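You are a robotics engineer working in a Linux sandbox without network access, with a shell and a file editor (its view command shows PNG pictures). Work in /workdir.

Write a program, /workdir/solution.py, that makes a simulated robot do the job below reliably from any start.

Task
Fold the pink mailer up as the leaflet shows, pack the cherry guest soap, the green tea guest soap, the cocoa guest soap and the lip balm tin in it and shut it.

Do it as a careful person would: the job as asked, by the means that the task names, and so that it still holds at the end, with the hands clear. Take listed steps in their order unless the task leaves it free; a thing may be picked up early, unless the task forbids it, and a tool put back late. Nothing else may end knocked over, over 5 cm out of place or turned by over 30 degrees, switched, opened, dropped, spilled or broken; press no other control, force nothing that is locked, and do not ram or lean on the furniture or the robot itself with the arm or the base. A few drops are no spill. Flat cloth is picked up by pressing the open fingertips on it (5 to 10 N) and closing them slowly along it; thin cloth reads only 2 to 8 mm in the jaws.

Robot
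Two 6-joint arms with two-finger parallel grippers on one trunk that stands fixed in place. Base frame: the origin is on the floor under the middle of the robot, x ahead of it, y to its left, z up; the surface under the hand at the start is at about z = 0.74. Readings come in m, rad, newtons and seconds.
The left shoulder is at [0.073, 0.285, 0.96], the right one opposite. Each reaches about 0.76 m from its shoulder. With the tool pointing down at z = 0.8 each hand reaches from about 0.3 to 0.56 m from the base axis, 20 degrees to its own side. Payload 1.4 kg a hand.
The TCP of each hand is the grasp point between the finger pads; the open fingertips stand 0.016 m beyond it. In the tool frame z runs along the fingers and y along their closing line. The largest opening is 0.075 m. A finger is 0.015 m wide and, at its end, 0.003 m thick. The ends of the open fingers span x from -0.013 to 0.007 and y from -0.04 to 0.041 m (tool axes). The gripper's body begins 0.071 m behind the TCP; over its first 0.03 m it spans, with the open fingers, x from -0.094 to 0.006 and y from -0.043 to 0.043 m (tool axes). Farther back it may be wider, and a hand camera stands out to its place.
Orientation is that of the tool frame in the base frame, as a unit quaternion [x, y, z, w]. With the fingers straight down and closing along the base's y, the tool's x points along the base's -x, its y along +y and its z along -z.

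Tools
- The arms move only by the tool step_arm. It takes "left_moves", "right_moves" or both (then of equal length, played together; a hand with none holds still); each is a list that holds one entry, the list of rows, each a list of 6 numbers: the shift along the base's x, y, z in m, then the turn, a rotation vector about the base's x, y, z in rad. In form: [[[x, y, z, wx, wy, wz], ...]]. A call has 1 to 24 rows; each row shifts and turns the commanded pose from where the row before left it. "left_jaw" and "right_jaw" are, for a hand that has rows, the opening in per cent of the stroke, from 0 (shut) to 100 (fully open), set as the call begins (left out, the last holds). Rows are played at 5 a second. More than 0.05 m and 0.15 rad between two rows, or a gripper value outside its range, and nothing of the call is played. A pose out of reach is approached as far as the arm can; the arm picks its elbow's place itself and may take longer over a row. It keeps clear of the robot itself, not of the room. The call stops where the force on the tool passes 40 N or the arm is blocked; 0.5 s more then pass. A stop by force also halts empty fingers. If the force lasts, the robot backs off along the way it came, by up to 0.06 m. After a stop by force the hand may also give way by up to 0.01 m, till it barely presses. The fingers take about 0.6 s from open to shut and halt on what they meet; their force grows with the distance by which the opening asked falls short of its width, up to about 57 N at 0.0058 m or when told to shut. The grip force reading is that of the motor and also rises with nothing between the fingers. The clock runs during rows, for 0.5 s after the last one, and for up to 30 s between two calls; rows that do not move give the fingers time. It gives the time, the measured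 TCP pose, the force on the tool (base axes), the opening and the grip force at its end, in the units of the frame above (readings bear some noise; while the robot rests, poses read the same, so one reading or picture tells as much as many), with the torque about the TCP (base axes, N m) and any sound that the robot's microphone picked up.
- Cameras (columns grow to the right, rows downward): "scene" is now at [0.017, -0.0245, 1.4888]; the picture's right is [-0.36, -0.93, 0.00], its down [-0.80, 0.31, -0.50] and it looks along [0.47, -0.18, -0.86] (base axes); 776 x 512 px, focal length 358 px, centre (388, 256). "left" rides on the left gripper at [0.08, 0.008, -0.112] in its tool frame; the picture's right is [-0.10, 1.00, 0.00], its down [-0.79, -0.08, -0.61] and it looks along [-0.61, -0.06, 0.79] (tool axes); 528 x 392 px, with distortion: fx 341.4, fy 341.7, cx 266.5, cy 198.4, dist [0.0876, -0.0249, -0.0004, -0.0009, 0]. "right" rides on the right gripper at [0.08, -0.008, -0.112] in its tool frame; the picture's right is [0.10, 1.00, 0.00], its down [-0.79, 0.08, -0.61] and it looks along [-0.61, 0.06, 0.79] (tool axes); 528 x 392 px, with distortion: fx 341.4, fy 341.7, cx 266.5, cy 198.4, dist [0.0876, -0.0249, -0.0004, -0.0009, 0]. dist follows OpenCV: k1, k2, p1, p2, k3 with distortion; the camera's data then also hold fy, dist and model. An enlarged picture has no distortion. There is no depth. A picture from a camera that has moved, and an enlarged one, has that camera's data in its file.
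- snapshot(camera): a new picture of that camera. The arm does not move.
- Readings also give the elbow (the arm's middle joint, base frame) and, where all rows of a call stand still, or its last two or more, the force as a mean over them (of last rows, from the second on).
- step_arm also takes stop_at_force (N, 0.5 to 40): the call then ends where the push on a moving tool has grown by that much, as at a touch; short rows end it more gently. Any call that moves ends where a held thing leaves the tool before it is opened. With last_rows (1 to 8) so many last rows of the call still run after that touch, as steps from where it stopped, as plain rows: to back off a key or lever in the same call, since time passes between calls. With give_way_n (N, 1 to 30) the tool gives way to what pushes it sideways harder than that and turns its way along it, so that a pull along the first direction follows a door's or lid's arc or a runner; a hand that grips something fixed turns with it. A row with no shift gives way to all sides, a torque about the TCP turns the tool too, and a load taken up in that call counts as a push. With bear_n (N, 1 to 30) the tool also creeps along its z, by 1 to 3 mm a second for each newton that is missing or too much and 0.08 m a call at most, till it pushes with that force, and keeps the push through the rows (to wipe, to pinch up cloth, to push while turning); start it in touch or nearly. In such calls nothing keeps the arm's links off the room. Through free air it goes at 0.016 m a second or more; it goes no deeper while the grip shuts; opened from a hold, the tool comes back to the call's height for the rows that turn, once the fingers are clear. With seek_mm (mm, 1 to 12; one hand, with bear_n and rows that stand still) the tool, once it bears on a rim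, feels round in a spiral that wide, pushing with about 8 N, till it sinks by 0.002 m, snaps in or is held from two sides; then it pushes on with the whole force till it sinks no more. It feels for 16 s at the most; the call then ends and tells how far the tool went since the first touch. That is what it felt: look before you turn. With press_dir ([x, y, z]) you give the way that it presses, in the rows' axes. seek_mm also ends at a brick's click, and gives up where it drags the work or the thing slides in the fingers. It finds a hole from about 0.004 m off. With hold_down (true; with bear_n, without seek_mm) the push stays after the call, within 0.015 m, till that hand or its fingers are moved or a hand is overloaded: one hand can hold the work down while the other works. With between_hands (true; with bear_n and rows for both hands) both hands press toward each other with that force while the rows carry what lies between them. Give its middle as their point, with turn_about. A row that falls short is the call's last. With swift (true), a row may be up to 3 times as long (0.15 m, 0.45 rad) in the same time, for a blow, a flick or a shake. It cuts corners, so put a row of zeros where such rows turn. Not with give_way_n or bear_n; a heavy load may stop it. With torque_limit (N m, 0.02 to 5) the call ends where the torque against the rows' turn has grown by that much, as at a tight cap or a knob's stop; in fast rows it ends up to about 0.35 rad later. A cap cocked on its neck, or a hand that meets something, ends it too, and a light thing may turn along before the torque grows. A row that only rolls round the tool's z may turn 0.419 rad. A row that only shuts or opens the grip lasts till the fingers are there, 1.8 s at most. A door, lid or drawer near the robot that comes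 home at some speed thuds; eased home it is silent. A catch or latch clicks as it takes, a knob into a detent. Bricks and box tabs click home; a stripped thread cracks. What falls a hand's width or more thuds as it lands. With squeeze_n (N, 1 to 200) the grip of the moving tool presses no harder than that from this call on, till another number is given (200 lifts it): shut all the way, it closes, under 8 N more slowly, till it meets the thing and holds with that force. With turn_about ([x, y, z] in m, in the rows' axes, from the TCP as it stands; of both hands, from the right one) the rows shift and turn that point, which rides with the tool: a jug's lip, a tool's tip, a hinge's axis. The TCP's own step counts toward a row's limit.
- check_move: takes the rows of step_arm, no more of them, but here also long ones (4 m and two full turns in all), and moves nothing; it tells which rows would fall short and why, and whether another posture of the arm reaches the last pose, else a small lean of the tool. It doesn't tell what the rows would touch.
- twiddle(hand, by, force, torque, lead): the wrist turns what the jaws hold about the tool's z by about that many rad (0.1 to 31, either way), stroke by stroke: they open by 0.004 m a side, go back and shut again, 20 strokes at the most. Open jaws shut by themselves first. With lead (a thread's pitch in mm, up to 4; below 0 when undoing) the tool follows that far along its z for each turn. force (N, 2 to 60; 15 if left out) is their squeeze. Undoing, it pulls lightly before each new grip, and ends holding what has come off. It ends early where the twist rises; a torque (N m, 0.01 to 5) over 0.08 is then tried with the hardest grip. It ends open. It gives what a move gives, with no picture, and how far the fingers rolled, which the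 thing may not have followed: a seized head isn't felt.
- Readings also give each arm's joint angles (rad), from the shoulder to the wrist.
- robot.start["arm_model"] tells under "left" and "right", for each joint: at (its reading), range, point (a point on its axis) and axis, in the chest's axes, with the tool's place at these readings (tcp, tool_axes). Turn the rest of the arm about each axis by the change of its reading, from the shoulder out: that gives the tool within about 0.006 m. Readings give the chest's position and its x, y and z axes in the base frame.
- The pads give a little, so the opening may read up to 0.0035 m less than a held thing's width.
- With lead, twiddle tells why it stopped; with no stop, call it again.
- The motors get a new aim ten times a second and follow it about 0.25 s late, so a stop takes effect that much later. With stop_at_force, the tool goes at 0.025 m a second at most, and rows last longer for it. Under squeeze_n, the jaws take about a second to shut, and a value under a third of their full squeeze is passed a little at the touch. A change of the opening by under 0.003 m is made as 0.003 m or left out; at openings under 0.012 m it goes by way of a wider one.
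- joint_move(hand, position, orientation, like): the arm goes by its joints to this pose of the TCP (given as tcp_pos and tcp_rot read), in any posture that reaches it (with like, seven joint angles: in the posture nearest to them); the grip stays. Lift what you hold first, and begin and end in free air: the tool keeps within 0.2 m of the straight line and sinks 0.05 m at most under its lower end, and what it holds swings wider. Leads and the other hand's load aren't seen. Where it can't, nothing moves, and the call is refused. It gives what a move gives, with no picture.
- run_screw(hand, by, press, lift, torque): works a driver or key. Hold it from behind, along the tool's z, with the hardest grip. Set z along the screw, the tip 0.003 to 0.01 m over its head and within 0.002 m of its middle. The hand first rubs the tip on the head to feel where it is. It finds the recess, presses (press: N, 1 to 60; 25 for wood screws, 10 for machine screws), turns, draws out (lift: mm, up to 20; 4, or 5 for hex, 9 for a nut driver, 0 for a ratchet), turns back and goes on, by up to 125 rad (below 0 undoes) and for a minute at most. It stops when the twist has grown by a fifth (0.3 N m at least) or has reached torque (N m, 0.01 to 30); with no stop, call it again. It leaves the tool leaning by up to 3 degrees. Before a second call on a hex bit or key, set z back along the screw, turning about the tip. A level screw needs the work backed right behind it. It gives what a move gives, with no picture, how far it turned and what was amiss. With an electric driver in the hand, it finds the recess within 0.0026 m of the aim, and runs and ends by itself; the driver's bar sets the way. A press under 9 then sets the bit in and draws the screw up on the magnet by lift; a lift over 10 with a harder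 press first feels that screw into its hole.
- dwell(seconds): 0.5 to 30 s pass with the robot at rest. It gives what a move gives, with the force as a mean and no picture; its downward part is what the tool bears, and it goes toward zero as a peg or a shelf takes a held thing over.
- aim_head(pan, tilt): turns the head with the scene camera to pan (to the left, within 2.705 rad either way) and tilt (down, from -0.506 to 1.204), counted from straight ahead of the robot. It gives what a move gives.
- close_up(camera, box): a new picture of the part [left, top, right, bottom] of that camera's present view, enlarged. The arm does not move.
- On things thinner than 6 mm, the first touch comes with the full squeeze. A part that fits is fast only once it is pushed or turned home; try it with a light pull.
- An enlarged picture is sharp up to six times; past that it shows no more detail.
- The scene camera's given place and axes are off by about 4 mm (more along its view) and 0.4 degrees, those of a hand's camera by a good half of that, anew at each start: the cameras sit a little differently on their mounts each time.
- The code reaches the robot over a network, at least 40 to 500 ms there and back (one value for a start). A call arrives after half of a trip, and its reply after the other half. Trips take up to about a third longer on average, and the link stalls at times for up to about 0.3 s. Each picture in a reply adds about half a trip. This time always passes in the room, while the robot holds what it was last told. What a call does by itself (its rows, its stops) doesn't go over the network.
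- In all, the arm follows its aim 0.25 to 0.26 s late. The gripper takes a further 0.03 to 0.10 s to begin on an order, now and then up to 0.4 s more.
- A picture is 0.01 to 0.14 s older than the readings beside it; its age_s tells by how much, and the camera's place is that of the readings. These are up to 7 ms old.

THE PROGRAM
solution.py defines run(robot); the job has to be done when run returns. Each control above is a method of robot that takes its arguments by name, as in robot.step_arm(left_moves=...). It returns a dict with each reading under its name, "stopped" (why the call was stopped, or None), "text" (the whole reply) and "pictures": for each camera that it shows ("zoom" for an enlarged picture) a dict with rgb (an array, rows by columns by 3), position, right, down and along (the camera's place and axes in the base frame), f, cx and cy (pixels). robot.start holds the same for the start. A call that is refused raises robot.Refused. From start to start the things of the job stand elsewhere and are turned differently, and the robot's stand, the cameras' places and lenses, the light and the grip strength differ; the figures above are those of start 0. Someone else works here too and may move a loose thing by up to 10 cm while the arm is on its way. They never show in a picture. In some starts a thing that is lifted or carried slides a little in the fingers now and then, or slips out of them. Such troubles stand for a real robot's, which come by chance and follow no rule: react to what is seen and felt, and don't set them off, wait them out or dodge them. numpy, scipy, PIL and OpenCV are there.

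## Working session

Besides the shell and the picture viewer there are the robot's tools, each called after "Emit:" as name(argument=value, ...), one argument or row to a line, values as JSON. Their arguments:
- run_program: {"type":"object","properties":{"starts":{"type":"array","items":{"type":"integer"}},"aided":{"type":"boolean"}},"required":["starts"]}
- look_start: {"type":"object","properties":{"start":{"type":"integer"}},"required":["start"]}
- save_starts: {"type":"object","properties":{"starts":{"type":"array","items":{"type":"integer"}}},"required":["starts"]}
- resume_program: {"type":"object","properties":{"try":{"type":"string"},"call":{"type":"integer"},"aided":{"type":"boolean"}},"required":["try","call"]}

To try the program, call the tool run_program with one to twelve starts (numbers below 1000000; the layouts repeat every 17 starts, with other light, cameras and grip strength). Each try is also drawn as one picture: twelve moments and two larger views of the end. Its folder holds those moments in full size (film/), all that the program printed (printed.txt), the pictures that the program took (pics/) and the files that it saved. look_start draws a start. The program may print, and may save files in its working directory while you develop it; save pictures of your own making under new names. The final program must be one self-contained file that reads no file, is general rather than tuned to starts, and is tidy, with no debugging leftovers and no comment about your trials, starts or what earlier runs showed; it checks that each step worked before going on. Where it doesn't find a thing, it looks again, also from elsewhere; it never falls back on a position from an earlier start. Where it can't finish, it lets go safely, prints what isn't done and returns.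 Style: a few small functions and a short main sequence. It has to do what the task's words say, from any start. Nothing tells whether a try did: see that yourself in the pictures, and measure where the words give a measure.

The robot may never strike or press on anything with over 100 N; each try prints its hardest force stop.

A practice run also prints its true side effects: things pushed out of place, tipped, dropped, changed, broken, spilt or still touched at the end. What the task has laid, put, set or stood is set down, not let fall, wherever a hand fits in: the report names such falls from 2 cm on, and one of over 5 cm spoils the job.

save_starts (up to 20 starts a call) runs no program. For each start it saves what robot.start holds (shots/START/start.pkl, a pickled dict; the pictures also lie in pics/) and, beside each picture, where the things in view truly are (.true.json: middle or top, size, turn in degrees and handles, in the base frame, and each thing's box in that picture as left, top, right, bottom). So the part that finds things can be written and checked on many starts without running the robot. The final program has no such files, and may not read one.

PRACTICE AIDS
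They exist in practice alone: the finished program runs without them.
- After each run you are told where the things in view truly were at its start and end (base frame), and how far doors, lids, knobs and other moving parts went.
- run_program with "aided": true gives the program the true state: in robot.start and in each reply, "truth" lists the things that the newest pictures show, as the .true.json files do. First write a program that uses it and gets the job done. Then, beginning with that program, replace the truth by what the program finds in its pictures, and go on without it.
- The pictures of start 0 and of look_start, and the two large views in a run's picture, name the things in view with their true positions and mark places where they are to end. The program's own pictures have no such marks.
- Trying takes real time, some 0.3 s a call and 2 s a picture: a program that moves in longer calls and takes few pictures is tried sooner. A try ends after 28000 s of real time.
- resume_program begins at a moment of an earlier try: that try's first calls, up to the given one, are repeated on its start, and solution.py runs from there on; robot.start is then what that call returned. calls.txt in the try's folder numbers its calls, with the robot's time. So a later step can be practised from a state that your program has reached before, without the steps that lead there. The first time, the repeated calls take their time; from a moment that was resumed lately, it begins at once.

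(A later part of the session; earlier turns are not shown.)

```bash
cd /workdir; head -60 runs/166_start234/survey.txt | cut -c1-220; sed -n 15,34p runs/166_start234/calls.txt | cut -c1-260
```

```text
3 park/travel l[-98 351 190]P[-0 -0 -1]  M[373 -160 4 0]
   RENEW l calibrate/travel [ 0.4  1.5 -2.4  1.5  0.7  0.5] [ 0.3  1.1 -1.4  1.   0.7  0.5] 
   STOPPED l q[-23 36 107 65 -52 37] aim[-28 38 105 70 -55 34] ["left joints allow a turn about the tool's z of", 'the left forearm leant on something, up to 11 N', 'stopped in row 8 (left hand)']
   NOTE the left forearm leant on something, up to 11 N
24 calibrate/travel l[20 426 144]P[0 0 0]  STOP stopped in row 8 (left hand): the force on the tool passed its limit at 68 N (the readings are from after the stop); the commanded pose is now the measured one
   RENEW l calibrate/travel [ 0.3  1.4 -2.3  0.8 -0.8  0.6] [ 0.2  0.7 -0.6  0.2 -0.5  0.5] 
   RENEW l calibrate/travel [-0.6  0.1 -0.1  0.7 -0.7 -1.4] [-0.2  0.2 -0.2  0.5 -0.7 -0.5] 
15 17.9 s step_arm
16 18.1 s close_up
17 20.1 s step_arm
18 21.0 s joint_move
19 21.1 s close_up
20 23.3 s step_arm
21 23.4 s close_up
22 25.2 s step_arm
23 25.4 s close_up
24 27.9 s step_arm
25 28.1 s close_up
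26 29.1 s step_arm
27 30.1 s step_arm
28 31.4 s step_arm
29 33.5 s step_arm
30 34.6 s step_arm
31 34.8 s close_up
32 35.0 s close_up
33 36.1 s step_arm
34 37.2 s step_arm
```

```bash
cd /workdir; cat src/b_arm.py; cat src/e_rig.py
```

```text
# The arms. The working point of a hand is the middle between its fingertips.
DOWN = np.diag([-1.0, 1.0, -1.0])
UPPER, FORE, CRANK, WRIST = 263.93, 245.0, 60.06, 74.73
TIP, TCP = np.array([44.0, 0.0, 181.56]), pose([0, 0, -16.0])
LOW = np.array([-2.583, -1.536, 0.5, -1.536, -1.536, -2.059])
HIGH = np.array([3.019, 2.059, 3.054, 1.536, 1.536, 2.059])
STIFFNESS = np.array([80, 80, 80, 10, 10, 10]) * 1000.0
FRICTION = np.radians([0.3, 0.8, 0.5, 0.5, 0.4, 0.3])
SHELF = np.array([[-1000, -440, 795], [162, 440, 860]])

# Spheres that cover an arm: link (6 hand, 3 wrist, 2 forearm), x, y, z, radius, and whether it rides on a finger.
# Those with a y have a twin on the other side.
BALLS = [(6, 0, 1, -5, 5, 1), (6, -1, 2, -15, 7, 1), (6, -4, 2, -26, 9, 1), (6, -17, 2, -26, 6, 1), (6, -3, 3, -42, 9, 1),
         (6, -16, 3, -42, 9, 1), (6, -30, 3, -40, 7, 1), (6, -4, 6, -60, 11, 1), (6, -24, 6, -60, 11, 1),
         (6, -46, 6, -58, 10, 1), (6, -6, 10, -80, 13, 1), (6, -35, 10, -78, 13, 1), (6, -62, 10, -76, 13, 1),
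         (6, -85, 12, -79, 13, 1), (6, -10, 30, -100, 15, 0), (6, -44, 30, -100, 15, 0), (6, -82, 30, -101, 15, 0),
         (6, -10, 0, -100, 15, 0), (6, -84, 0, -111, 20, 0), (6, -44, 0, -134, 31, 0), (6, -45, 0, -177, 33, 0),
         (6, 84, 0, -137, 20, 0), (6, 45, 0, -140, 10, 0), (6, 10, 0, -140, 10, 0),
         (3, -73, 0, 78, 30, 0), (3, -71, 0, 51, 30, 0), (3, -5, 0, 4, 49, 0),
         (2, -60, 0, 195, 38, 0), (2, -60, 0, 135, 37, 0), (2, -60, 0, 75, 40, 0)]
BALLS = np.array(BALLS + [(k, x, -y, z, r, -f) for k, x, y, z, r, f in BALLS if y], float)
RADII = BALLS[:, 4]
AT_TIP = (BALLS[:, 0] == 6) & (BALLS[:, 3] > -30)


def shoulder(hand):
    return np.array([60.0, 300.0 * SIDE[hand], 960.0])


def chain(hand, q):
    """The frames of the six joints and of the fingertips, for an array of joint angles."""
    s = SIDE[hand]
    steps = ((shoulder(hand), 2, -s), (20 * X, 1, 1), (UPPER * Z, 1, 1), ([-CRANK, 0, FORE], 1, 1),
             (WRIST * Z, 0, -s), (0 * Z, 2, -s))
    frames = [np.eye(4)]
    for k, (link, axis, sign) in enumerate(steps):
        frames.append(frames[-1] @ pose(link, turns(axis, sign * q[..., k])))
    return frames[1:] + [frames[-1] @ pose(TIP)]


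def joints(hand, T):
    """The joint angles for an array of fingertip poses; out of reach, the elbow's angle falls under its range."""
    s, R = SIDE[hand], T[..., :3, :3]
    w = T[..., :3, 3] - R @ TIP - shoulder(hand)
    yaw = np.arctan2(w[..., 1], w[..., 0])
    R = turns(2, -yaw) @ R
    pitch = np.arctan2(R[..., 0, 2], R[..., 2, 2]) % (2 * np.pi)
    R = turns(1, -pitch) @ R
    r, z = norm(w[..., :2]) - 20 - WRIST * np.sin(pitch), w[..., 2] - WRIST * np.cos(pitch)
    fore = np.hypot(FORE, CRANK)
    c = (r * r + z * z - UPPER ** 2 - fore ** 2) / (2 * UPPER * fore)
    bend = np.arccos(np.clip(c, -1, 1))
    q2 = np.arctan2(r, z) - np.arctan2(fore * np.sin(bend), UPPER + fore * np.cos(bend))
    q3 = bend + np.arctan2(CRANK, FORE) - np.maximum(c - 1, 0) * 10
    return np.stack([-s * yaw, q2, q3, pitch - q2 - q3, -s * np.arctan2(-R[..., 1, 2], R[..., 2, 2]),
                     -s * np.arctan2(-R[..., 0, 1], R[..., 0, 0])], -1)


def jacobian(hand, q, point=ZERO):
    """How a point of the hand shifts (three columns) and the hand turns (three more) with each joint."""
    frames, s = np.stack(chain(hand, q), -3), SIDE[hand]
    axes = (frames[..., :6, :3, :3] @ np.array([-s * Z, Y, Y, Y, -s * X, -s * Z])[..., None])[..., 0]
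    levers = frames[..., 6:, :3, :] @ [*point, 1] - frames[..., :6, :3, 3]
    return np.concatenate([np.cross(axes, levers), axes], -1)


def spheres(hand, q, opening):
    frames, local = chain(hand, q), BALLS[:, 1:4] + np.outer(BALLS[:, 5], Y) * opening / 2
    centres = np.zeros(q.shape[:-1] + (len(BALLS), 3), np.float32)
    for k in (2, 3, 6):
        on = BALLS[:, 0] == k
        centres[..., on, :] = local[on] @ np.swapaxes(frames[k][..., :3, :3], -1, -2) + frames[k][..., None, :3, 3]
    return centres


def shelf_gap(centres):
    to_shelf = norm(np.maximum(0, np.maximum(SHELF[0] - centres, centres - SHELF[1])))
    return (np.minimum(to_shelf, norm(abs(centres) - shoulder("left")) - 62) - RADII).min(-1)


def arm_gap(a, b):
    d = (a * a).sum(-1)[..., :, None] + (b * b).sum(-1)[..., None, :] - 2 * a @ np.swapaxes(b, -1, -2)
    return (np.sqrt(np.maximum(d, 0)) - RADII[:, None] - RADII).min((-1, -2))


class Arm:
    """One arm: its joints as read and as commanded, and the errors between what is read and what is true."""

    def __init__(self, name, reply):
        self.name, self.errors = name, np.zeros(17)
        self.read(reply)
        self.aim = self.q
        self.mount = TCP @ inv(self.tcp) @ camera_pose(reply["pictures"][name])

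    def read(self, reply):
        R = Rotation.from_quat(reply[self.name + "_tcp_rot"]).as_matrix()
        self.tcp = pose(np.array(reply[self.name + "_tcp_pos"]) * 1000, R)
        self.q = joints(self.name, self.tcp @ inv(TCP))
        self.opening, self.squeeze = max(reply[self.name + "_width"] * 1000, 0), reply[self.name + "_finger_force"]

    def stand(self, errors=None):
        e = self.errors if errors is None else errors
        return pose(e[12:15]) @ about(shoulder(self.name), spin([e[15], e[16], 0]))

    def tip(self, q=None, errors=None):
        e = self.errors if errors is None else errors
        return self.stand(e) @ chain(self.name, (self.q if q is None else q) + e[:6])[6]

    def camera(self, q=None, errors=None):
        return self.tip(q, errors) @ self.mount @ nudge((self.errors if errors is None else errors)[6:12])

    def solve(self, T):
        return joints(self.name, inv(self.stand()) @ T) - self.errors[:6]

    def balls(self, q, opening):
        return apply(self.stand(), spheres(self.name, q + self.errors[:6], opening))

    def body(self):
        """Spheres (rows of centre and radius) around the whole arm as it stands."""
        frames = chain(self.name, self.q)
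        upper = np.linspace(frames[1][:3, 3], frames[2][:3, 3], 7)
        return np.r_[np.c_[self.balls(self.q, self.opening), RADII], np.c_[upper, np.full(7, 45)]]

    def leaning(self, q, force, point=ZERO, torque=ZERO, most=0.15):
        """The command that makes the soft joints rest at q while the hand pushes with this force, or as hard as it may."""
        lag = jacobian(self.name, q, point) @ np.r_[force, torque] / STIFFNESS
        return q + lag / np.maximum(abs(lag).max(-1, keepdims=True) / most, 1)

    def push(self):
        """The force with which the fingertips push, from how far the joints trail their command."""
        J = jacobian(self.name, self.q)[:, :3]
        return np.linalg.lstsq(J / (STIFFNESS * FRICTION)[:, None], (self.aim - self.q) / FRICTION, rcond=None)[0]


class Ground:
    """What is known of the table: its front edge, and how far each cell is from anything on it and from anything tall."""
    CELLS = grid(np.arange(0, 1100, 5), np.arange(-900, 800, 5), [TABLE]).reshape(220, 340, 3)

    def __init__(self):
        self.seen, self.bare = np.zeros((2, 2, 220, 340))
        self.edge, self.distances = 0.0, np.full((2, 220, 340), 200.0)

    def add(self, view, M):
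        """Takes in a view with the flat mailer at M: a place is empty if bare table shows behind it."""
        table = np.maximum(view.wood, cv2.dilate(view.cover(M, {}), np.ones((5, 5))))
        for k, height in enumerate((2, 100)):
            points = apply(inv(view.C), self.CELLS + height * Z)
            clear = (view.sample(view.clear, points) > 0.99) & (points[..., 2] > 100)
            self.seen[k] += clear
            self.bare[k] += clear & (view.sample(table, points) > 0.7)

    def settle(self, low_things):
        """Works out the distances, which are negative within things. Specks and thin lines do not count."""
        empty = self.bare > 0.15 * self.seen
        row = np.argmax(empty[0, :, 100:240].mean(1) > 0.5)
        low = np.any([norm(self.CELLS - T[:3, 3]) < 75 for T in low_things], 0)
        taken = np.uint8([~empty[0], ~empty[0] & ~empty[1] & (self.seen[1] > 0) & ~low])
        taken[0, :row + 4] = taken[1, :row + 40] = 0
        for layer, size, distances in zip(taken, (6, 10), self.distances):
            layer &= cv2.dilate(cv2.erode(layer, np.ones((size - 1, size - 1))), np.ones((11, 11)))
            distances[:] = 5 * (cv2.distanceTransform(1 - layer, cv2.DIST_L2, 5) - cv2.distanceTransform(layer, cv2.DIST_L2, 5) - 0.5)
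        self.edge = 5.0 * row

    def gap(self, points):
        """How far these points are from the things that stand about."""
        cells = np.clip(np.int32((points[..., :2] - self.CELLS[0, 0, :2]) / 5 + 0.5), 0, [219, 339])
        beside, above = self.distances[:, cells[..., 0], cells[..., 1]], np.add.outer([-26, -330], points[..., 2] - TABLE)
        return (np.hypot(np.maximum(beside, 0), np.maximum(above, 0)) + np.minimum(np.maximum(beside, above), 0)).min(0)


class Rig:
    """The robot with what it knows: the mailer's place M, its creases' angles, the table and the scene camera's place."""

    def __init__(self, robot):
        self.robot, self.reply = robot, robot.start
        self.hands = {name: Hand(self, name) for name in SIDE}
        self.M, self.angles, self.ground, self.goods = pose([400, 0, TABLE]), {}, Ground(), {}
        self.scene = camera_pose(robot.start["pictures"]["scene"])
        self.random, self.heard, self.packed = np.random.default_rng(0), "", []

    def call(self, control, **options):
        """Calls a control that moves, takes in its readings, and tells why it was stopped: then the arms rest where they are."""
        try:
            self.reply = control(**options)
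        except self.robot.Refused as refusal:
            raise Trouble(f"a move was refused: {refusal}")
        self.heard += self.reply.get("heard") or ""
        for hand in self.hands.values():
            hand.read(self.reply)
            if self.reply["stopped"]:
                hand.aim = hand.q
        return self.reply["stopped"]

    def send(self, aims, **options):
        """One call that leads each given hand through its list of joint angles, a row for each."""
        for hand, path in aims.items():
            poses = chain(hand.name, np.array([hand.aim, *path]))[6] @ TCP
            options[hand.name + "_moves"] = [[(gap(A, B) / [1000, 1000, 1000, 1, 1, 1]).tolist() for A, B in zip(poses, poses[1:])]]
        stopped = self.call(self.robot.step_arm, **options)
        cut = re.search(r"row (\d+): the arm would meet", self.reply["text"])
        if not stopped:
            for hand, path in aims.items():
                hand.aim = [hand.aim, *path][int(cut[1]) - 1 if cut else -1]
        return stopped

    def play(self, paths, step=30.0, turn=0.12, rest=0, patience=3, **options):
        """Leads each given hand through its joint angles in rows of at most step and turn. It goes on after a stop that only
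        tells of something leaving the fingers, and more lightly after a block: the steps check for themselves what they did."""
        rows = {hand: hand.rows(path, step, turn) for hand, path in paths.items()}
        count = max(map(len, rows.values())) + rest
        rows = {hand: np.array((r + r[-1:] * count)[:count]) for hand, r in rows.items()}
        for i in range(0, count, 24):
            left = {hand: np.array([hand.aim]) for hand in self.hands.values()}
            stopped = self.send({hand: r[i:i + 24] for hand, r in rows.items()}, **options)
            if stopped:
                row = re.search(r"row (\d+).*(left the tool|blocked)", stopped)
                require(row and patience > 0, stopped)
                left.update({hand: r[min(i + int(row[1]), count) - 1:] for hand, r in rows.items()})
                eased = {hand: r - 0.15 * (r[0] - hand.q) * (row[2] == "blocked" and f"({hand.name}" in stopped) for hand, r in left.items()}
                return self.play(eased, step, turn, 0, patience - (1 if row[2] == "blocked" else 0.25), **options)


# A key is a pose of a hand in the mailer's frame, with how it pushes there, its opening, and the creases' angles then.
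Key = namedtuple("Key", "T force point torque jaw state")


def key(p, R, force=ZERO, point=ZERO, torque=ZERO, jaw=0, **state):
    """The key that puts a point of the hand at p."""
    return Key(pose(p - R @ np.asarray(point, float), R), np.asarray(force, float), point, torque, jaw, state)


def backed(k, back=0, up=0):
    return k._replace(T=pose(up * Z) @ k.T @ pose(-back * Z), force=ZERO, torque=ZERO)


def tool(yaw, lean=0, toward=0):
    """Fingers down, turned by yaw, then leaned to point toward that azimuth."""
    return rot(rot(Z, toward) @ -Y, lean) @ rot(Z, yaw) @ DOWN


def tilt(yaw, pitch, lean=0):
    """Fingers down, turned by yaw, pitched to point toward the lid, then leaned to point away from the hand's own side."""
    return rot(X, -lean) @ rot(Y, -pitch) @ tool(yaw)


ANY_WAY = np.array([tool(yaw, lean, toward) for lean in range(0, 91, 10) for toward in range(0, 360 if lean else 1, 20)
                    for yaw in range(0, 360, 15)])
AMPLE, LEAST = np.array([14, 25, 16, 10, 22.0]), np.array([6, 15, 28, 18, 12.0])
WEIGHTS = np.array([4, 4, 3, 2, 2, 1])


def worry(room):
    """A cost for rows of the slack to the joints' ends and the gaps to shelf, laid table, mailer and other arm."""
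    short = np.maximum(1 - room / AMPLE, 0)
    return (8 * short ** 2 + 2 * short + 0.3 * np.maximum(1 - room / (2.5 * AMPLE), 0)).sum(-1)


class Hand(Arm):
    """An arm at work. Its keys and the names of side panels are told as for the left hand, and mirrored for the right."""

    def __init__(self, rig, name):
        super().__init__(name, rig.reply)
        self.rig, self.mirror = rig, np.diag([1.0, SIDE[name], 1, 1])
        self.held = self.grip = self.bearing = self.fetched = None
        self.idle = self.locked = False

    @property
    def mate(self):
        return self.rig.hands[OTHER[self.name]]

    @property
    def radii(self):
        return np.where(AT_TIP, 30, RADII) if self.fetched else RADII

    def own(self, name):
        return f"{self.name}_{name}" if "left_" + name in PANELS else name

    def angles(self, state):
        own = {self.own(name): angle * (SIDE[self.name] if name == "roll" else 1) for name, angle in state.items()}
        return {**self.rig.angles, **own}

    def expect(self, **state):
        self.rig.angles = self.angles(state)

    def angle(self, name):
        return self.rig.angles.get(self.own(name), 0.0)

    def panel(self, name, **state):
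        return self.mirror @ frames(np.eye(4), self.angles(state))[self.own(name)] @ self.mirror

    def local(self, T):
        return self.mirror @ inv(self.rig.M) @ T @ self.mirror

    def place(self):
        return self.local(self.tip())

    def posture(self, T, M=None):
        return self.solve((self.rig.M if M is None else M) @ self.mirror @ T @ self.mirror)

    def command(self, k, M=None):
        S = self.mirror[:3, :3]
        W = (self.rig.M if M is None else M)[:3, :3] @ S
        return self.leaning(self.posture(k.T, M), W @ k.force, S @ k.point, W @ k.torque * SIDE[self.name])

    def room(self, q, opening, state=None, skip=(), mates=None, touching=True, aim=None):
        """For joint angles: the slack to the joints' ends (degrees) and the gaps to shelf, laid table, mailer and other arm.
        The mailer counts if a state is given; the other arm as it stands, unless its postures and openings are given.
        The robot keeps its own margin to itself, and goes by the commands for that."""
        read, true = spheres(self.name, q if aim is None else aim, opening), self.balls(q, opening)
        use = ~AT_TIP if touching else RADII > 0
        balls, radii, mate = true[..., use, :], self.radii[use], self.mate
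        gaps = [np.degrees(np.minimum(q - LOW, HIGH - q).min(-1)), np.minimum(shelf_gap(read), shelf_gap(true) + 5),
                (balls[..., 2] - radii).min(-1) - TABLE, *np.full((2, *q.shape[:-1]), 99.0)]
        if "ground" not in skip:
            gaps[2] = np.minimum(gaps[2], (self.rig.ground.gap(balls) - radii).min(-1))
        if state is not None:
            parts, skip = frames(self.rig.M, self.angles(state)), [self.own(name) for name in skip]
            gaps[3] = solid_gap(balls, radii, [PRISMS[n] @ inv(T) for n, T in parts.items() if n not in skip])
        for other, width in [(mate.q, mate.opening)] if mates is None else mates:
            gaps[4] = np.minimum(gaps[4], arm_gap(true, mate.balls(other, width)) - 8)
            gaps[4] = np.minimum(gaps[4], arm_gap(read, spheres(mate.name, mate.aim if mates is None else other, width)) - 28)
        return np.stack(gaps, -1)

    def choose(self, keys, cost=0, **options):
        """Of keys that each hold the same number of poses, those poses that leave most room; with their number and cost."""
        postures, commands = np.array([self.posture(k.T) for k in keys]), np.array([self.command(k) for k in keys])
        slack = np.minimum(np.minimum(postures, commands) - LOW, HIGH - np.maximum(postures, commands)).min((0, 2))
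        cost = cost + 200 * np.maximum(abs(commands - postures).max((0, 2)) - 0.125, 0) + 100 * np.maximum(0.1 - slack, 0)
        some = np.flatnonzero(slack >= min(slack.max(), 0.05))
        rooms = [self.room(q[some], k.jaw, k.state, aim=aim[some], **options) for q, aim, k in zip(postures, commands, keys)]
        cost = cost[some] + worry(np.min(rooms, 0))
        best = some[cost.argmin()]
        return [k._replace(T=k.T[best]) for k in keys], best, cost.min()

    def rows(self, path, step, turn):
        rows = []
        require((abs(np.clip(path, LOW, HIGH) - path) < [0.1, 0.1, 1.2, 0.1, 0.1, 0.1]).all(), f"the {self.name} hand does not reach there")
        path = np.clip(path, LOW, HIGH)
        for a, b in zip([self.aim, *path], path):
            fine = chain(self.name, np.linspace(a, b, 7))[6] @ TCP
            d = np.array([gap(A, B) for A, B in zip(fine, fine[1:])])
            rows += list(np.linspace(a, b, int(6 * max(norm(d[:, :3]).max() / step, norm(d[:, 3:]).max() / turn)) + 2)[1:])
        return rows

    def claim(self, path):
        """Sends the other hand aside if it stands idle in the way."""
        self.idle = False
        if self.mate.idle and self.room(np.array([self.aim, *path]), self.opening)[:, 4].min() < LEAST[4]:
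            self.mate.park()

    def go(self, *path, jaw=None, along={}, **options):
        self.claim(path)
        if jaw is not None:
            options[self.name + "_jaw"] = float(np.clip(jaw / 0.75, 0, 100))
        self.rig.play({self: path or [self.aim], **along}, **options)

    def do(self, *keys, keep=0, **options):
        """Goes through the keys, keeping so much of how far it now trails; the other hand, if it bears down, leans against it."""
        mate, along = self.mate, {}
        if mate.bearing is not None:
            along[mate] = [mate.leaning(mate.bearing, (self.rig.M @ self.mirror)[:3, :2] @ keys[-1].force[:2] * -0.45)]
        keys = [keys[0], *(b._replace(T=T) for a, b in zip(keys, keys[1:])
                           for T in between(a.T, b.T, int(norm(gap(a.T, b.T)[3:]) / 0.3) + 1))]
        self.go(*[self.command(k) + keep * (self.aim - self.q) for k in keys], along=along, **options)

    def bear(self, k, **options):
        """Holds the mailer down with this key from now on."""
        self.go(self.command(k), **options)
        self.bearing = self.aim

    def route(self, goal, opening):
        """A clear way through joint space, by growing a tree from either end and then cutting corners."""
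        start, random, k = self.aim, self.rig.random, 0
        ends = self.room(np.array([start, goal]), opening, {}, touching=False)

        def clear(a, b):
            q, need = np.linspace(a, b, int(norm((b - a) * WEIGHTS) / 0.1) + 2), LEAST * (1 if k < 400 else 0.5)
            for end, at in zip(ends, (start, goal)):
                need = np.minimum(need, end - 2 + 12 * norm((q - at) * WEIGHTS)[:, None])
            return (self.room(q, opening, {}, touching=False) >= need).all()

        trees, way = [[[start]], [[goal]]], [start, goal] if clear(start, goal) else None
        for k in range(1000):
            if way:
                break
            mine, theirs = trees[k % 2], trees[1 - k % 2]
            to = np.clip(start + random.random() * (goal - start) + random.normal(0, 0.2 + k % 400 / 600, 6), LOW, HIGH)
            branch = min(mine, key=lambda b: norm((b[-1] - to) * WEIGHTS))
            to = branch[-1] + (to - branch[-1]) * min(1, random.uniform(0.3, 1.5) / norm((to - branch[-1]) * WEIGHTS))
            if clear(branch[-1], to):
                mine.append(branch + [to])
                near = min(theirs, key=lambda b: norm((b[-1] - to) * WEIGHTS))
                if clear(to, near[-1]):
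                    way = (mine[-1] + near[::-1])[::1 - 2 * (k % 2)]
        require(way, f"the {self.name} hand finds no clear way")
        short = [0]
        while short[-1] < len(way) - 1:
            i = short[-1]
            short.append(next(j for j in range(len(way) - 1, i, -1) if j == i + 1 or clear(way[i], way[j])))
        return [way[i] for i in short[1:]]

    def travel(self, goal, jaw=None):
        """Goes through free air: gently if it carries something, else the more briskly the more room there is."""
        opening = max(jaw or 0, self.opening)
        self.claim([goal])
        for q in self.route(goal, opening):
            rows = np.array(self.rows([q], 12, 0.045))
            room = self.room(rows, opening, {}, touching=False)[:, 1:].min(1)
            ticks = np.cumsum(1 / np.clip(room // 11, 2, 2 if self.fetched else 6)) // 1
            self.go(*rows[:-1][np.diff(ticks) > 0], q, jaw=jaw, step=85, turn=0.31, swift=not self.fetched, rest=1)
            require(abs(self.aim - q).max() < 0.03, f"the {self.name} hand is held up by the other arm")
        if abs((self.aim - self.q) / FRICTION).max() > 4.5:
            self.renew_aim()

    def renew_aim(self):
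        """Gives the aim as an absolute pose, since rows only add to the robot's own command."""
        T = chain(self.name, self.aim)[6] @ TCP
        self.rig.call(self.rig.robot.joint_move, hand=self.name, position=(T[:3, 3] / 1000).tolist(),
                      orientation=Rotation.from_matrix(T[:3, :3]).as_quat().tolist(), like=self.rig.reply[self.name + "_joint angles"])

    def park(self):
        poses = pose(grid([240, 300], [350, 410], [930, 990]) * [1, SIDE[self.name], 1], tool(20 * SIDE[self.name]))
        q = self.solve(poses)
        self.travel(q[(worry(self.room(q, 75, {}, touching=False)) + 0.1 * norm(q - self.q)).argmin()])
        self.idle = True

    def withdraw(self, back=0, up=0, aside=0, jaw=None):
        """Stops pushing, opens the fingers if told to, slides to its own side, and draws back along the fingers and upward."""
        self.held = self.bearing = None
        if jaw is not None:
            self.go(self.q)
            self.go(jaw=jaw, rest=1, squeeze_n=200)
        path, beside = [self.q], pose(aside * SIDE[self.name] * self.rig.M[:3, 1]) @ self.tip()
        for T in [beside] * bool(aside) + [pose(up * Z) @ beside @ pose(-back * Z)]:
            q = self.solve(pose(np.outer([0, 0.02, 0.05, 0.1], shoulder(self.name) - T[:3, 3])) @ T)
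            path.append(np.clip(q[np.argmax(q[:, 2] > LOW[2] + 0.1)], LOW, HIGH))
        self.go(*path)
```

```bash
cd /workdir; cat src/f_sight.py; cat src/z_main.py
```

```text
# Spread of an arm's errors: six joint offsets, the camera's mount, the shift and the tilt of the arm's foot.
ERRORS = np.array([0.02, 0.01, 0.015, 0.045, 0.045, 0.045, 2.5, 2.5, 2.5, 0.004, 0.004, 0.004, 9, 9, 6, 0.008, 0.008])
RANGE = 360


def look(rig, hand=None, around=None):
    """A new view: all that a hand's camera sees, or the scene camera's picture, or its part around these points."""
    camera = hand.name if hand else "scene"
    first = rig.robot.start["pictures"][camera]
    size = np.array(first["rgb"].shape[1::-1])
    low, high = np.zeros(2), size
    if around is not None:
        points = apply(inv(rig.scene), around)
        pixels, rim = points[:, :2] / points[:, 2:] * first["f"] + [first["cx"], first["cy"]], 70 * first["f"] / points[:, 2].mean()
        low, high = np.clip(pixels.min(0) - rim, 0, size - 80), np.clip(pixels.max(0) + rim, 80, size)
    picture = rig.robot.close_up(camera=camera, box=[int(k) for k in (*low, *high)])["pictures"]["zoom"]
    if hand:
        hand.q = joints(camera, camera_pose(picture) @ inv(hand.mount))
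    return View(picture, hand.camera() if hand else rig.scene, np.concatenate([h.body() for h in rig.hands.values()]))


def overview(rig):
    return look(rig, around=MAILER.edges(panels(rig.M, rig.angles))[0])


def viewpoints(hand, targets):
    """Joint angles with plenty of room from which the hand's camera sees one of the targets above its fingers."""
    sight = ANY_WAY @ hand.mount[:3, :3] @ [0, -0.2, 0.98]
    ways, sight = ANY_WAY[sight[:, 2] < -0.6], sight[sight[:, 2] < -0.6]
    q = hand.solve(pose(np.array(targets)[:, None] - RANGE * sight - ways @ hand.mount[:3, 3], ways)).reshape(-1, 6)
    q = q[((q > LOW + 0.25) & (q < HIGH - 0.25)).all(1)]
    return q[(hand.room(q, 75, {}, touching=False) > [0, 45, 90, 45, 50]).all(1) & (hand.balls(q, 75)[..., 0].max(1) < 560)]


def unlike(q, start, count):
    """So many of these joint angles, as unlike each other as can be, in a short order from start."""
    chosen = [start]
    for _ in range(min(count, len(q))):
        chosen.append(q[norm((q[:, None] - chosen) * [1, 1, 1, 1, 1.3, 0.7]).min(1).argmax()])
    order = [chosen.pop(0)]
    while chosen:
        order.append(chosen.pop(abs(np.array(chosen) - order[-1]).max(1).argmin()))
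    return order[1:]


def view_from(hand, target, avoid=(), side=Z):
    """Takes the hand's camera to a near place toward that side from which the other arm does not hide the target, and looks."""
    q = viewpoints(hand, [target])
    require(len(q), f"the {hand.name} hand finds no place to look from")
    line, others = hand.camera(q)[:, None, :3, 3] - target, hand.mate.body()
    along = np.clip(((others[:, :3] - target) * line).sum(-1) / RANGE ** 2, 0.25, 1)
    hidden = ramp((norm(target + along[..., None] * line - others[:, :3]) - others[:, 3]).min(1), 90, 0)
    cost = 3 * hidden + 0.4 * abs(q - hand.q).max(1) - line[:, 0] @ side / RANGE + sum(3 * ramp(norm(q - a), 1.5, 0) for a in avoid)
    hand.travel(q[cost.argmin()])
    hand.idle = True
    return look(hand.rig, hand)


def place_camera(view, M, spread, sure, least=0.55):
    """Where a camera truly is as seen from the flat mailer at M, with the covariance; nothing if the view is poor."""
    near = M if sure else seek_mailer([view], M, {}, 50, 10)[0]
    x, covariance, count, share = fit(MAILER, [view], [view.pink], lambda x: panels(view.C @ inv(view.C @ nudge(x)) @ near, {}),
                                      np.repeat(spread, 3), (24, 16, 10, 6, 3, 2, 2)[2 * sure:])
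    return (inv(near) @ view.C @ nudge(x), covariance) if count > 125 * least and share > least else ()


def fit_errors(rig, sights):
    """Sets the arms' errors and the mailer's place so that they explain where the hands' cameras were found."""
    hands = list(rig.hands.values())

    def misfit(x):
        M, errors, out = rig.M @ slide(*x[34:]), dict(zip(hands, x[:34].reshape(2, 17) * ERRORS)), [x[:34], x[34:] / 50]
        for hand, q, found, covariance in sights:
            weight = np.linalg.cholesky(np.linalg.inv(covariance + np.diag([0.7] * 3 + [0.0012] * 3) ** 2)).T
            out.append(weight @ gap(np.eye(4), inv(M @ found) @ hand.camera(q, errors[hand])))
        return np.concatenate(out)

    x = np.r_[hands[0].errors / ERRORS, hands[1].errors / ERRORS, ZERO]
    result = least_squares(misfit, x, loss="soft_l1", f_scale=3, max_nfev=12, ftol=1e-3)
    rig.M = rig.M @ slide(*result.x[34:])
    hands[0].errors, hands[1].errors = result.x[:34].reshape(2, 17) * ERRORS
    return np.sqrt(np.mean(result.fun[37:] ** 2))


def calibrate(rig, hand, sights):
    """Shows the flat mailer to a hand's camera from many sides, and then the table beside it. Returns the pictures."""
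    side, shots = SIDE[hand.name] * Y, []
    for targets, count in ((apply(rig.M, [ZERO, 80 * X, 70 * side]), 8), ([rig.M[:3, 3] + 60 * X + 300 * side], 2)):
        for q in unlike(viewpoints(hand, targets), hand.q, count):
            hand.travel(q)
            view = look(rig, hand)
            shots.append((hand, hand.q, view.picture, view.balls))
            if found := place_camera(view, rig.M, (20, 0.07), False):
                sights.append((hand, hand.q, *found))
                fit_errors(rig, sights)
    hand.park()
    return shots


def survey(rig):
    """Finds the flat mailer and measures the errors of the arms and of the scene camera on it. Returns the views."""
    hands, sights = list(rig.hands.values()), []
    views = [look(rig, hand) for hand in hands]
    for hand in hands:
        hand.errors = np.zeros(17)
        hand.park()
    rig.M = seek_mailer(views + [look(rig)], rig.M, {}, 250, 60)[0]
    before = overview(rig)
    shots = calibrate(rig, hands[0], sights) + calibrate(rig, hands[1], sights)
    after = overview(rig)
    for _ in range(2):
        sights = [(hand, q, *found) for hand, q, picture, balls in shots
                  if (found := place_camera(View(picture, hand.camera(q), balls), rig.M, (20, 0.07), True))]
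        require(all(sum(s[0] is hand for s in sights) > 4 for hand in hands), "the mailer is not seen well")
        misfit = fit_errors(rig, sights)
    require(misfit < 2.5 and all(norm(hand.errors[12:14]) < 22 for hand in hands), "the views of the mailer do not agree")
    if places := [found[0] for view in (before, after) if (found := place_camera(view, rig.M, (12, 0.012), False, 0.3))]:
        require(norm(gap(inv(places[0]), inv(places[-1]))[:2]) < 7, "the mailer does not lie where it lay")
        rig.scene = rig.M @ places[-1]
    return [View(picture, hand.camera(q), balls) for hand, q, picture, balls in shots] + [look(rig)]


def pink_area(views, M, angles):
    """How much more of pink than of other colours the mailer would cover in the pictures, in square mm."""
    return sum((v.cover(M, angles) * v.pinkness).sum() * (norm(v.C[:3, 3] - M[:3, 3]) / v.f) ** 2 for v in views)


def likely_angle(views, M, angles, name, doubt):
    """The angle of a crease near the expected one at which the mailer covers most pink."""
    return angles.get(name, 0) + doubt * max(np.linspace(-2, 2, 21), key=lambda k: pink_area(
        views, M, {**angles, name: angles.get(name, 0) + k * doubt}) - 80 * k * k)


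def sharpest_angle(views, M, angles, name):
    """The angle in a crease's whole range at which most edges show; the present one unless another is clearly better."""
    def score(angle):
        state = {**angles, name: angle}
        found = [view.match(MAILER, view.pink, inv(view.C) @ panels(M, state), 2) for view in views]
        return sum(len(k) - 0.3 * seen for k, _, seen in found) + 0.01 * pink_area(views, M, state) + 8 * (angle == angles[name])

    return max([angles[name], *range(-10, 130 if name == "tuck" else 96, 4)], key=score)


def adjust(views, M, angles, loose):
    """Fits the mailer's place and all its angles to the edges: how many points fit, their share, the place and the angles."""
    names = list(PANELS)[1:]
    first = np.array([angles.get(name, 0.0) for name in names])
    spread = [6 if name in loose else 2.5 if abs(angle) > 5 else 0.7 for name, angle in zip(names, first)]
    x, _, count, share = fit(MAILER, views, [view.pink for view in views],
                             lambda x: panels(M @ slide(*x[:3]), dict(zip(names, first + x[3:]))),
                             [8, 8, 3, *spread], (14, 9, 6, 4, 3, 3))
    return count, share, M @ slide(*x[:3]), dict(zip(names, first + x[3:]))


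def track(rig, views, loose={}):
    """Brings the mailer's place and angles up to date; loose names creases that may be far off, and by how much."""
    tries = []
    for wide in (False, True):
        M, angles = seek_mailer(views, rig.M, rig.angles, 125, 30)[0] if wide else rig.M, dict(rig.angles)
        for name, doubt in loose.items():
            angles[name] = likely_angle(views, M, angles, name, doubt)
        *quality, M, angles = adjust(views, M, angles, loose)
        for name in [name for name, doubt in loose.items() if doubt >= 20]:
            if (angle := sharpest_angle(views, M, angles, name)) != angles[name]:
                *quality, M, angles = adjust(views, M, {**angles, name: angle}, loose)
        tries.append((*quality, M, angles))
        if quality[1] > 0.6:
            break
    count, share, M, angles = max(tries, key=lambda t: t[0])
    found = share > 0.35 and count * share > 22
    if found:
        rig.M, rig.angles = M, angles
    return found


def inspect(hand, side=Z, **loose):
    """Has a good look at the mailer with this free hand and the scene camera; again from elsewhere if need be."""
    rig, tried = hand.rig, []
    for _ in range(3):
        view = view_from(hand, apply(rig.M, [10, 30 * SIDE[hand.name], 40]), tried, (rig.M @ hand.mirror)[:3, :3] @ side)
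        if track(rig, [view, overview(rig)], {hand.own(name): doubt for name, doubt in loose.items()}):
            return
        tried.append(hand.q)
    raise Trouble("the mailer is not found")


def arrive(hand, k):
    """Takes the hand to a key in free air, and makes sure there that the mailer still stands where it stood."""
    rig = hand.rig
    for _ in range(3):
        hand.travel(hand.posture(k.T), k.jaw)
        before = rig.M
        if not track(rig, [look(rig, hand), overview(rig)]):
            inspect(hand)
        elif norm(gap(before, rig.M) * [1, 1, 1, 150, 150, 150]) < 10:
            return
    raise Trouble("the mailer does not stay in its place")


def find_things(rig):
    views = survey(rig)
    rig.goods = {name: spot(name, views, BOARD)[0] for name in SLOTS}
    for view in views:
        rig.ground.add(view, rig.M)
    rig.ground.settle(rig.goods.values())


def hold_front(rig):
    """Gets a hand to hold the front wall: from above if it stands, else by prying it off the table."""
    if rig.angles.get("front", 0) > 38:
        hand = min(rig.hands.values(), key=lambda hand: worry(hand.room(hand.posture(held_key(hand).T), 3, mates=())))
        take(hand, "front", FRONT_GRIPS, ({}, dict(front=90)))
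    else:
        hand = lay_out(rig)
        take_front_wall(hand)
        break_back_crease(hand)
    return hand


def stand_walls(rig):
    hand = next((hand for hand in rig.hands.values() if hand.held), None) or hold_front(rig)
    if hand.angle("back") < 55:
        raise_back_wall(hand.mate)
    raise_front_wall(hand)
    hold_box(hand, prop_jobs, back=10)
    fold_ears(hand.mate)
    prop_walls(hand.mate)


def set_box(hand):
    """Slides the folded box to where it is packed and shut best, lets go and sees that it holds together."""
    rig = hand.rig
    plans = [best_way(rig, [*end_jobs(closer), (hand, carry(hand))], together=False) for closer in rig.hands.values()]
    hand.mate.park()
    shift(hand, min(plans, key=lambda plan: plan[1])[0])
    let_go(hand)
    inspect(hand, left_outer=12, right_outer=12)
    for hand in rig.hands.values():
        if hand.angle("outer") < 78:
            hand.locked = False
            hand.expect(top=55, inner=57)
    require(hand.locked and hand.mate.locked, "a side wall has come open")


def fold_box(rig):
    hands = list(rig.hands.values())
    if not any(hand.locked or hand.held == "base" for hand in hands):
        stand_walls(rig)
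    for hand in sorted(hands, key=lambda hand: bool(hand.held)):
        if not hand.locked:
            if not hand.mate.held:
                take_side(hand.mate)
            if hand.held:
                let_go(hand)
            fold_side(hand)
    for hand in hands:
        if hand.held:
            set_box(hand)


def clear_hands(rig, keep_hold):
    """Brings the hands to rest; but one that holds the box well may go on holding it."""
    for hand in sorted(rig.hands.values(), key=lambda hand: bool(hand.held)):
        try:
            if hand.fetched:
                put_back(hand)
            holding = hand.held and 0.8 < hand.opening < 12
            if holding:
                press_down(hand, step=15)
            if not (keep_hold and holding):
                if not hand.idle:
                    let_go(hand)
                hand.park()
        except Trouble as trouble:
            print(f"The {hand.name} hand is not clear: {trouble}.")


def take_stock(rig):
    """Looks at how the mailer stands now, with every crease in doubt that is neither held nor locked."""
    loose = {"back": 25, "lid": 25, "tuck": 25, "left_wing": 25, "right_wing": 25}
    for hand in rig.hands.values():
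        if not hand.locked:
            loose.update({hand.own(name): 30 for name in ("outer", "front_ear", "back_ear")})
    if any(hand.locked or hand.held == "base" for hand in rig.hands.values()):
        del loose["back"]
    elif not any(hand.held for hand in rig.hands.values()):
        loose = {"front": 30, **loose}
    rig.angles.update(lift=0, swing=0, roll=0)
    inspect(next(hand for hand in rig.hands.values() if not hand.held), **loose)


def attempt(rig, step):
    """Tries a step until it has worked, each time from what is seen anew. Tells whether it has."""
    for count in range(5):
        try:
            if count and rig.goods:
                take_stock(rig)
            step(rig)
            return True
        except (Trouble, ValueError, IndexError, cv2.error) as trouble:
            print(f"Trouble: {trouble}.")
            clear_hands(rig, keep_hold=count < 3)
    return False


def run(robot):
    rig = Rig(robot)
    steps = [(find_things, "finding the mailer"), (fold_box, "folding it"), (pack_goods, "packing it"), (close_box, "shutting it")]
    while steps and attempt(rig, steps[0][0]):
        steps.pop(0)
    clear_hands(rig, keep_hold=False)
    print("Not done: " + ", ".join(what for _, what in steps) + "." if steps else "The mailer is folded, packed and shut.")
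```

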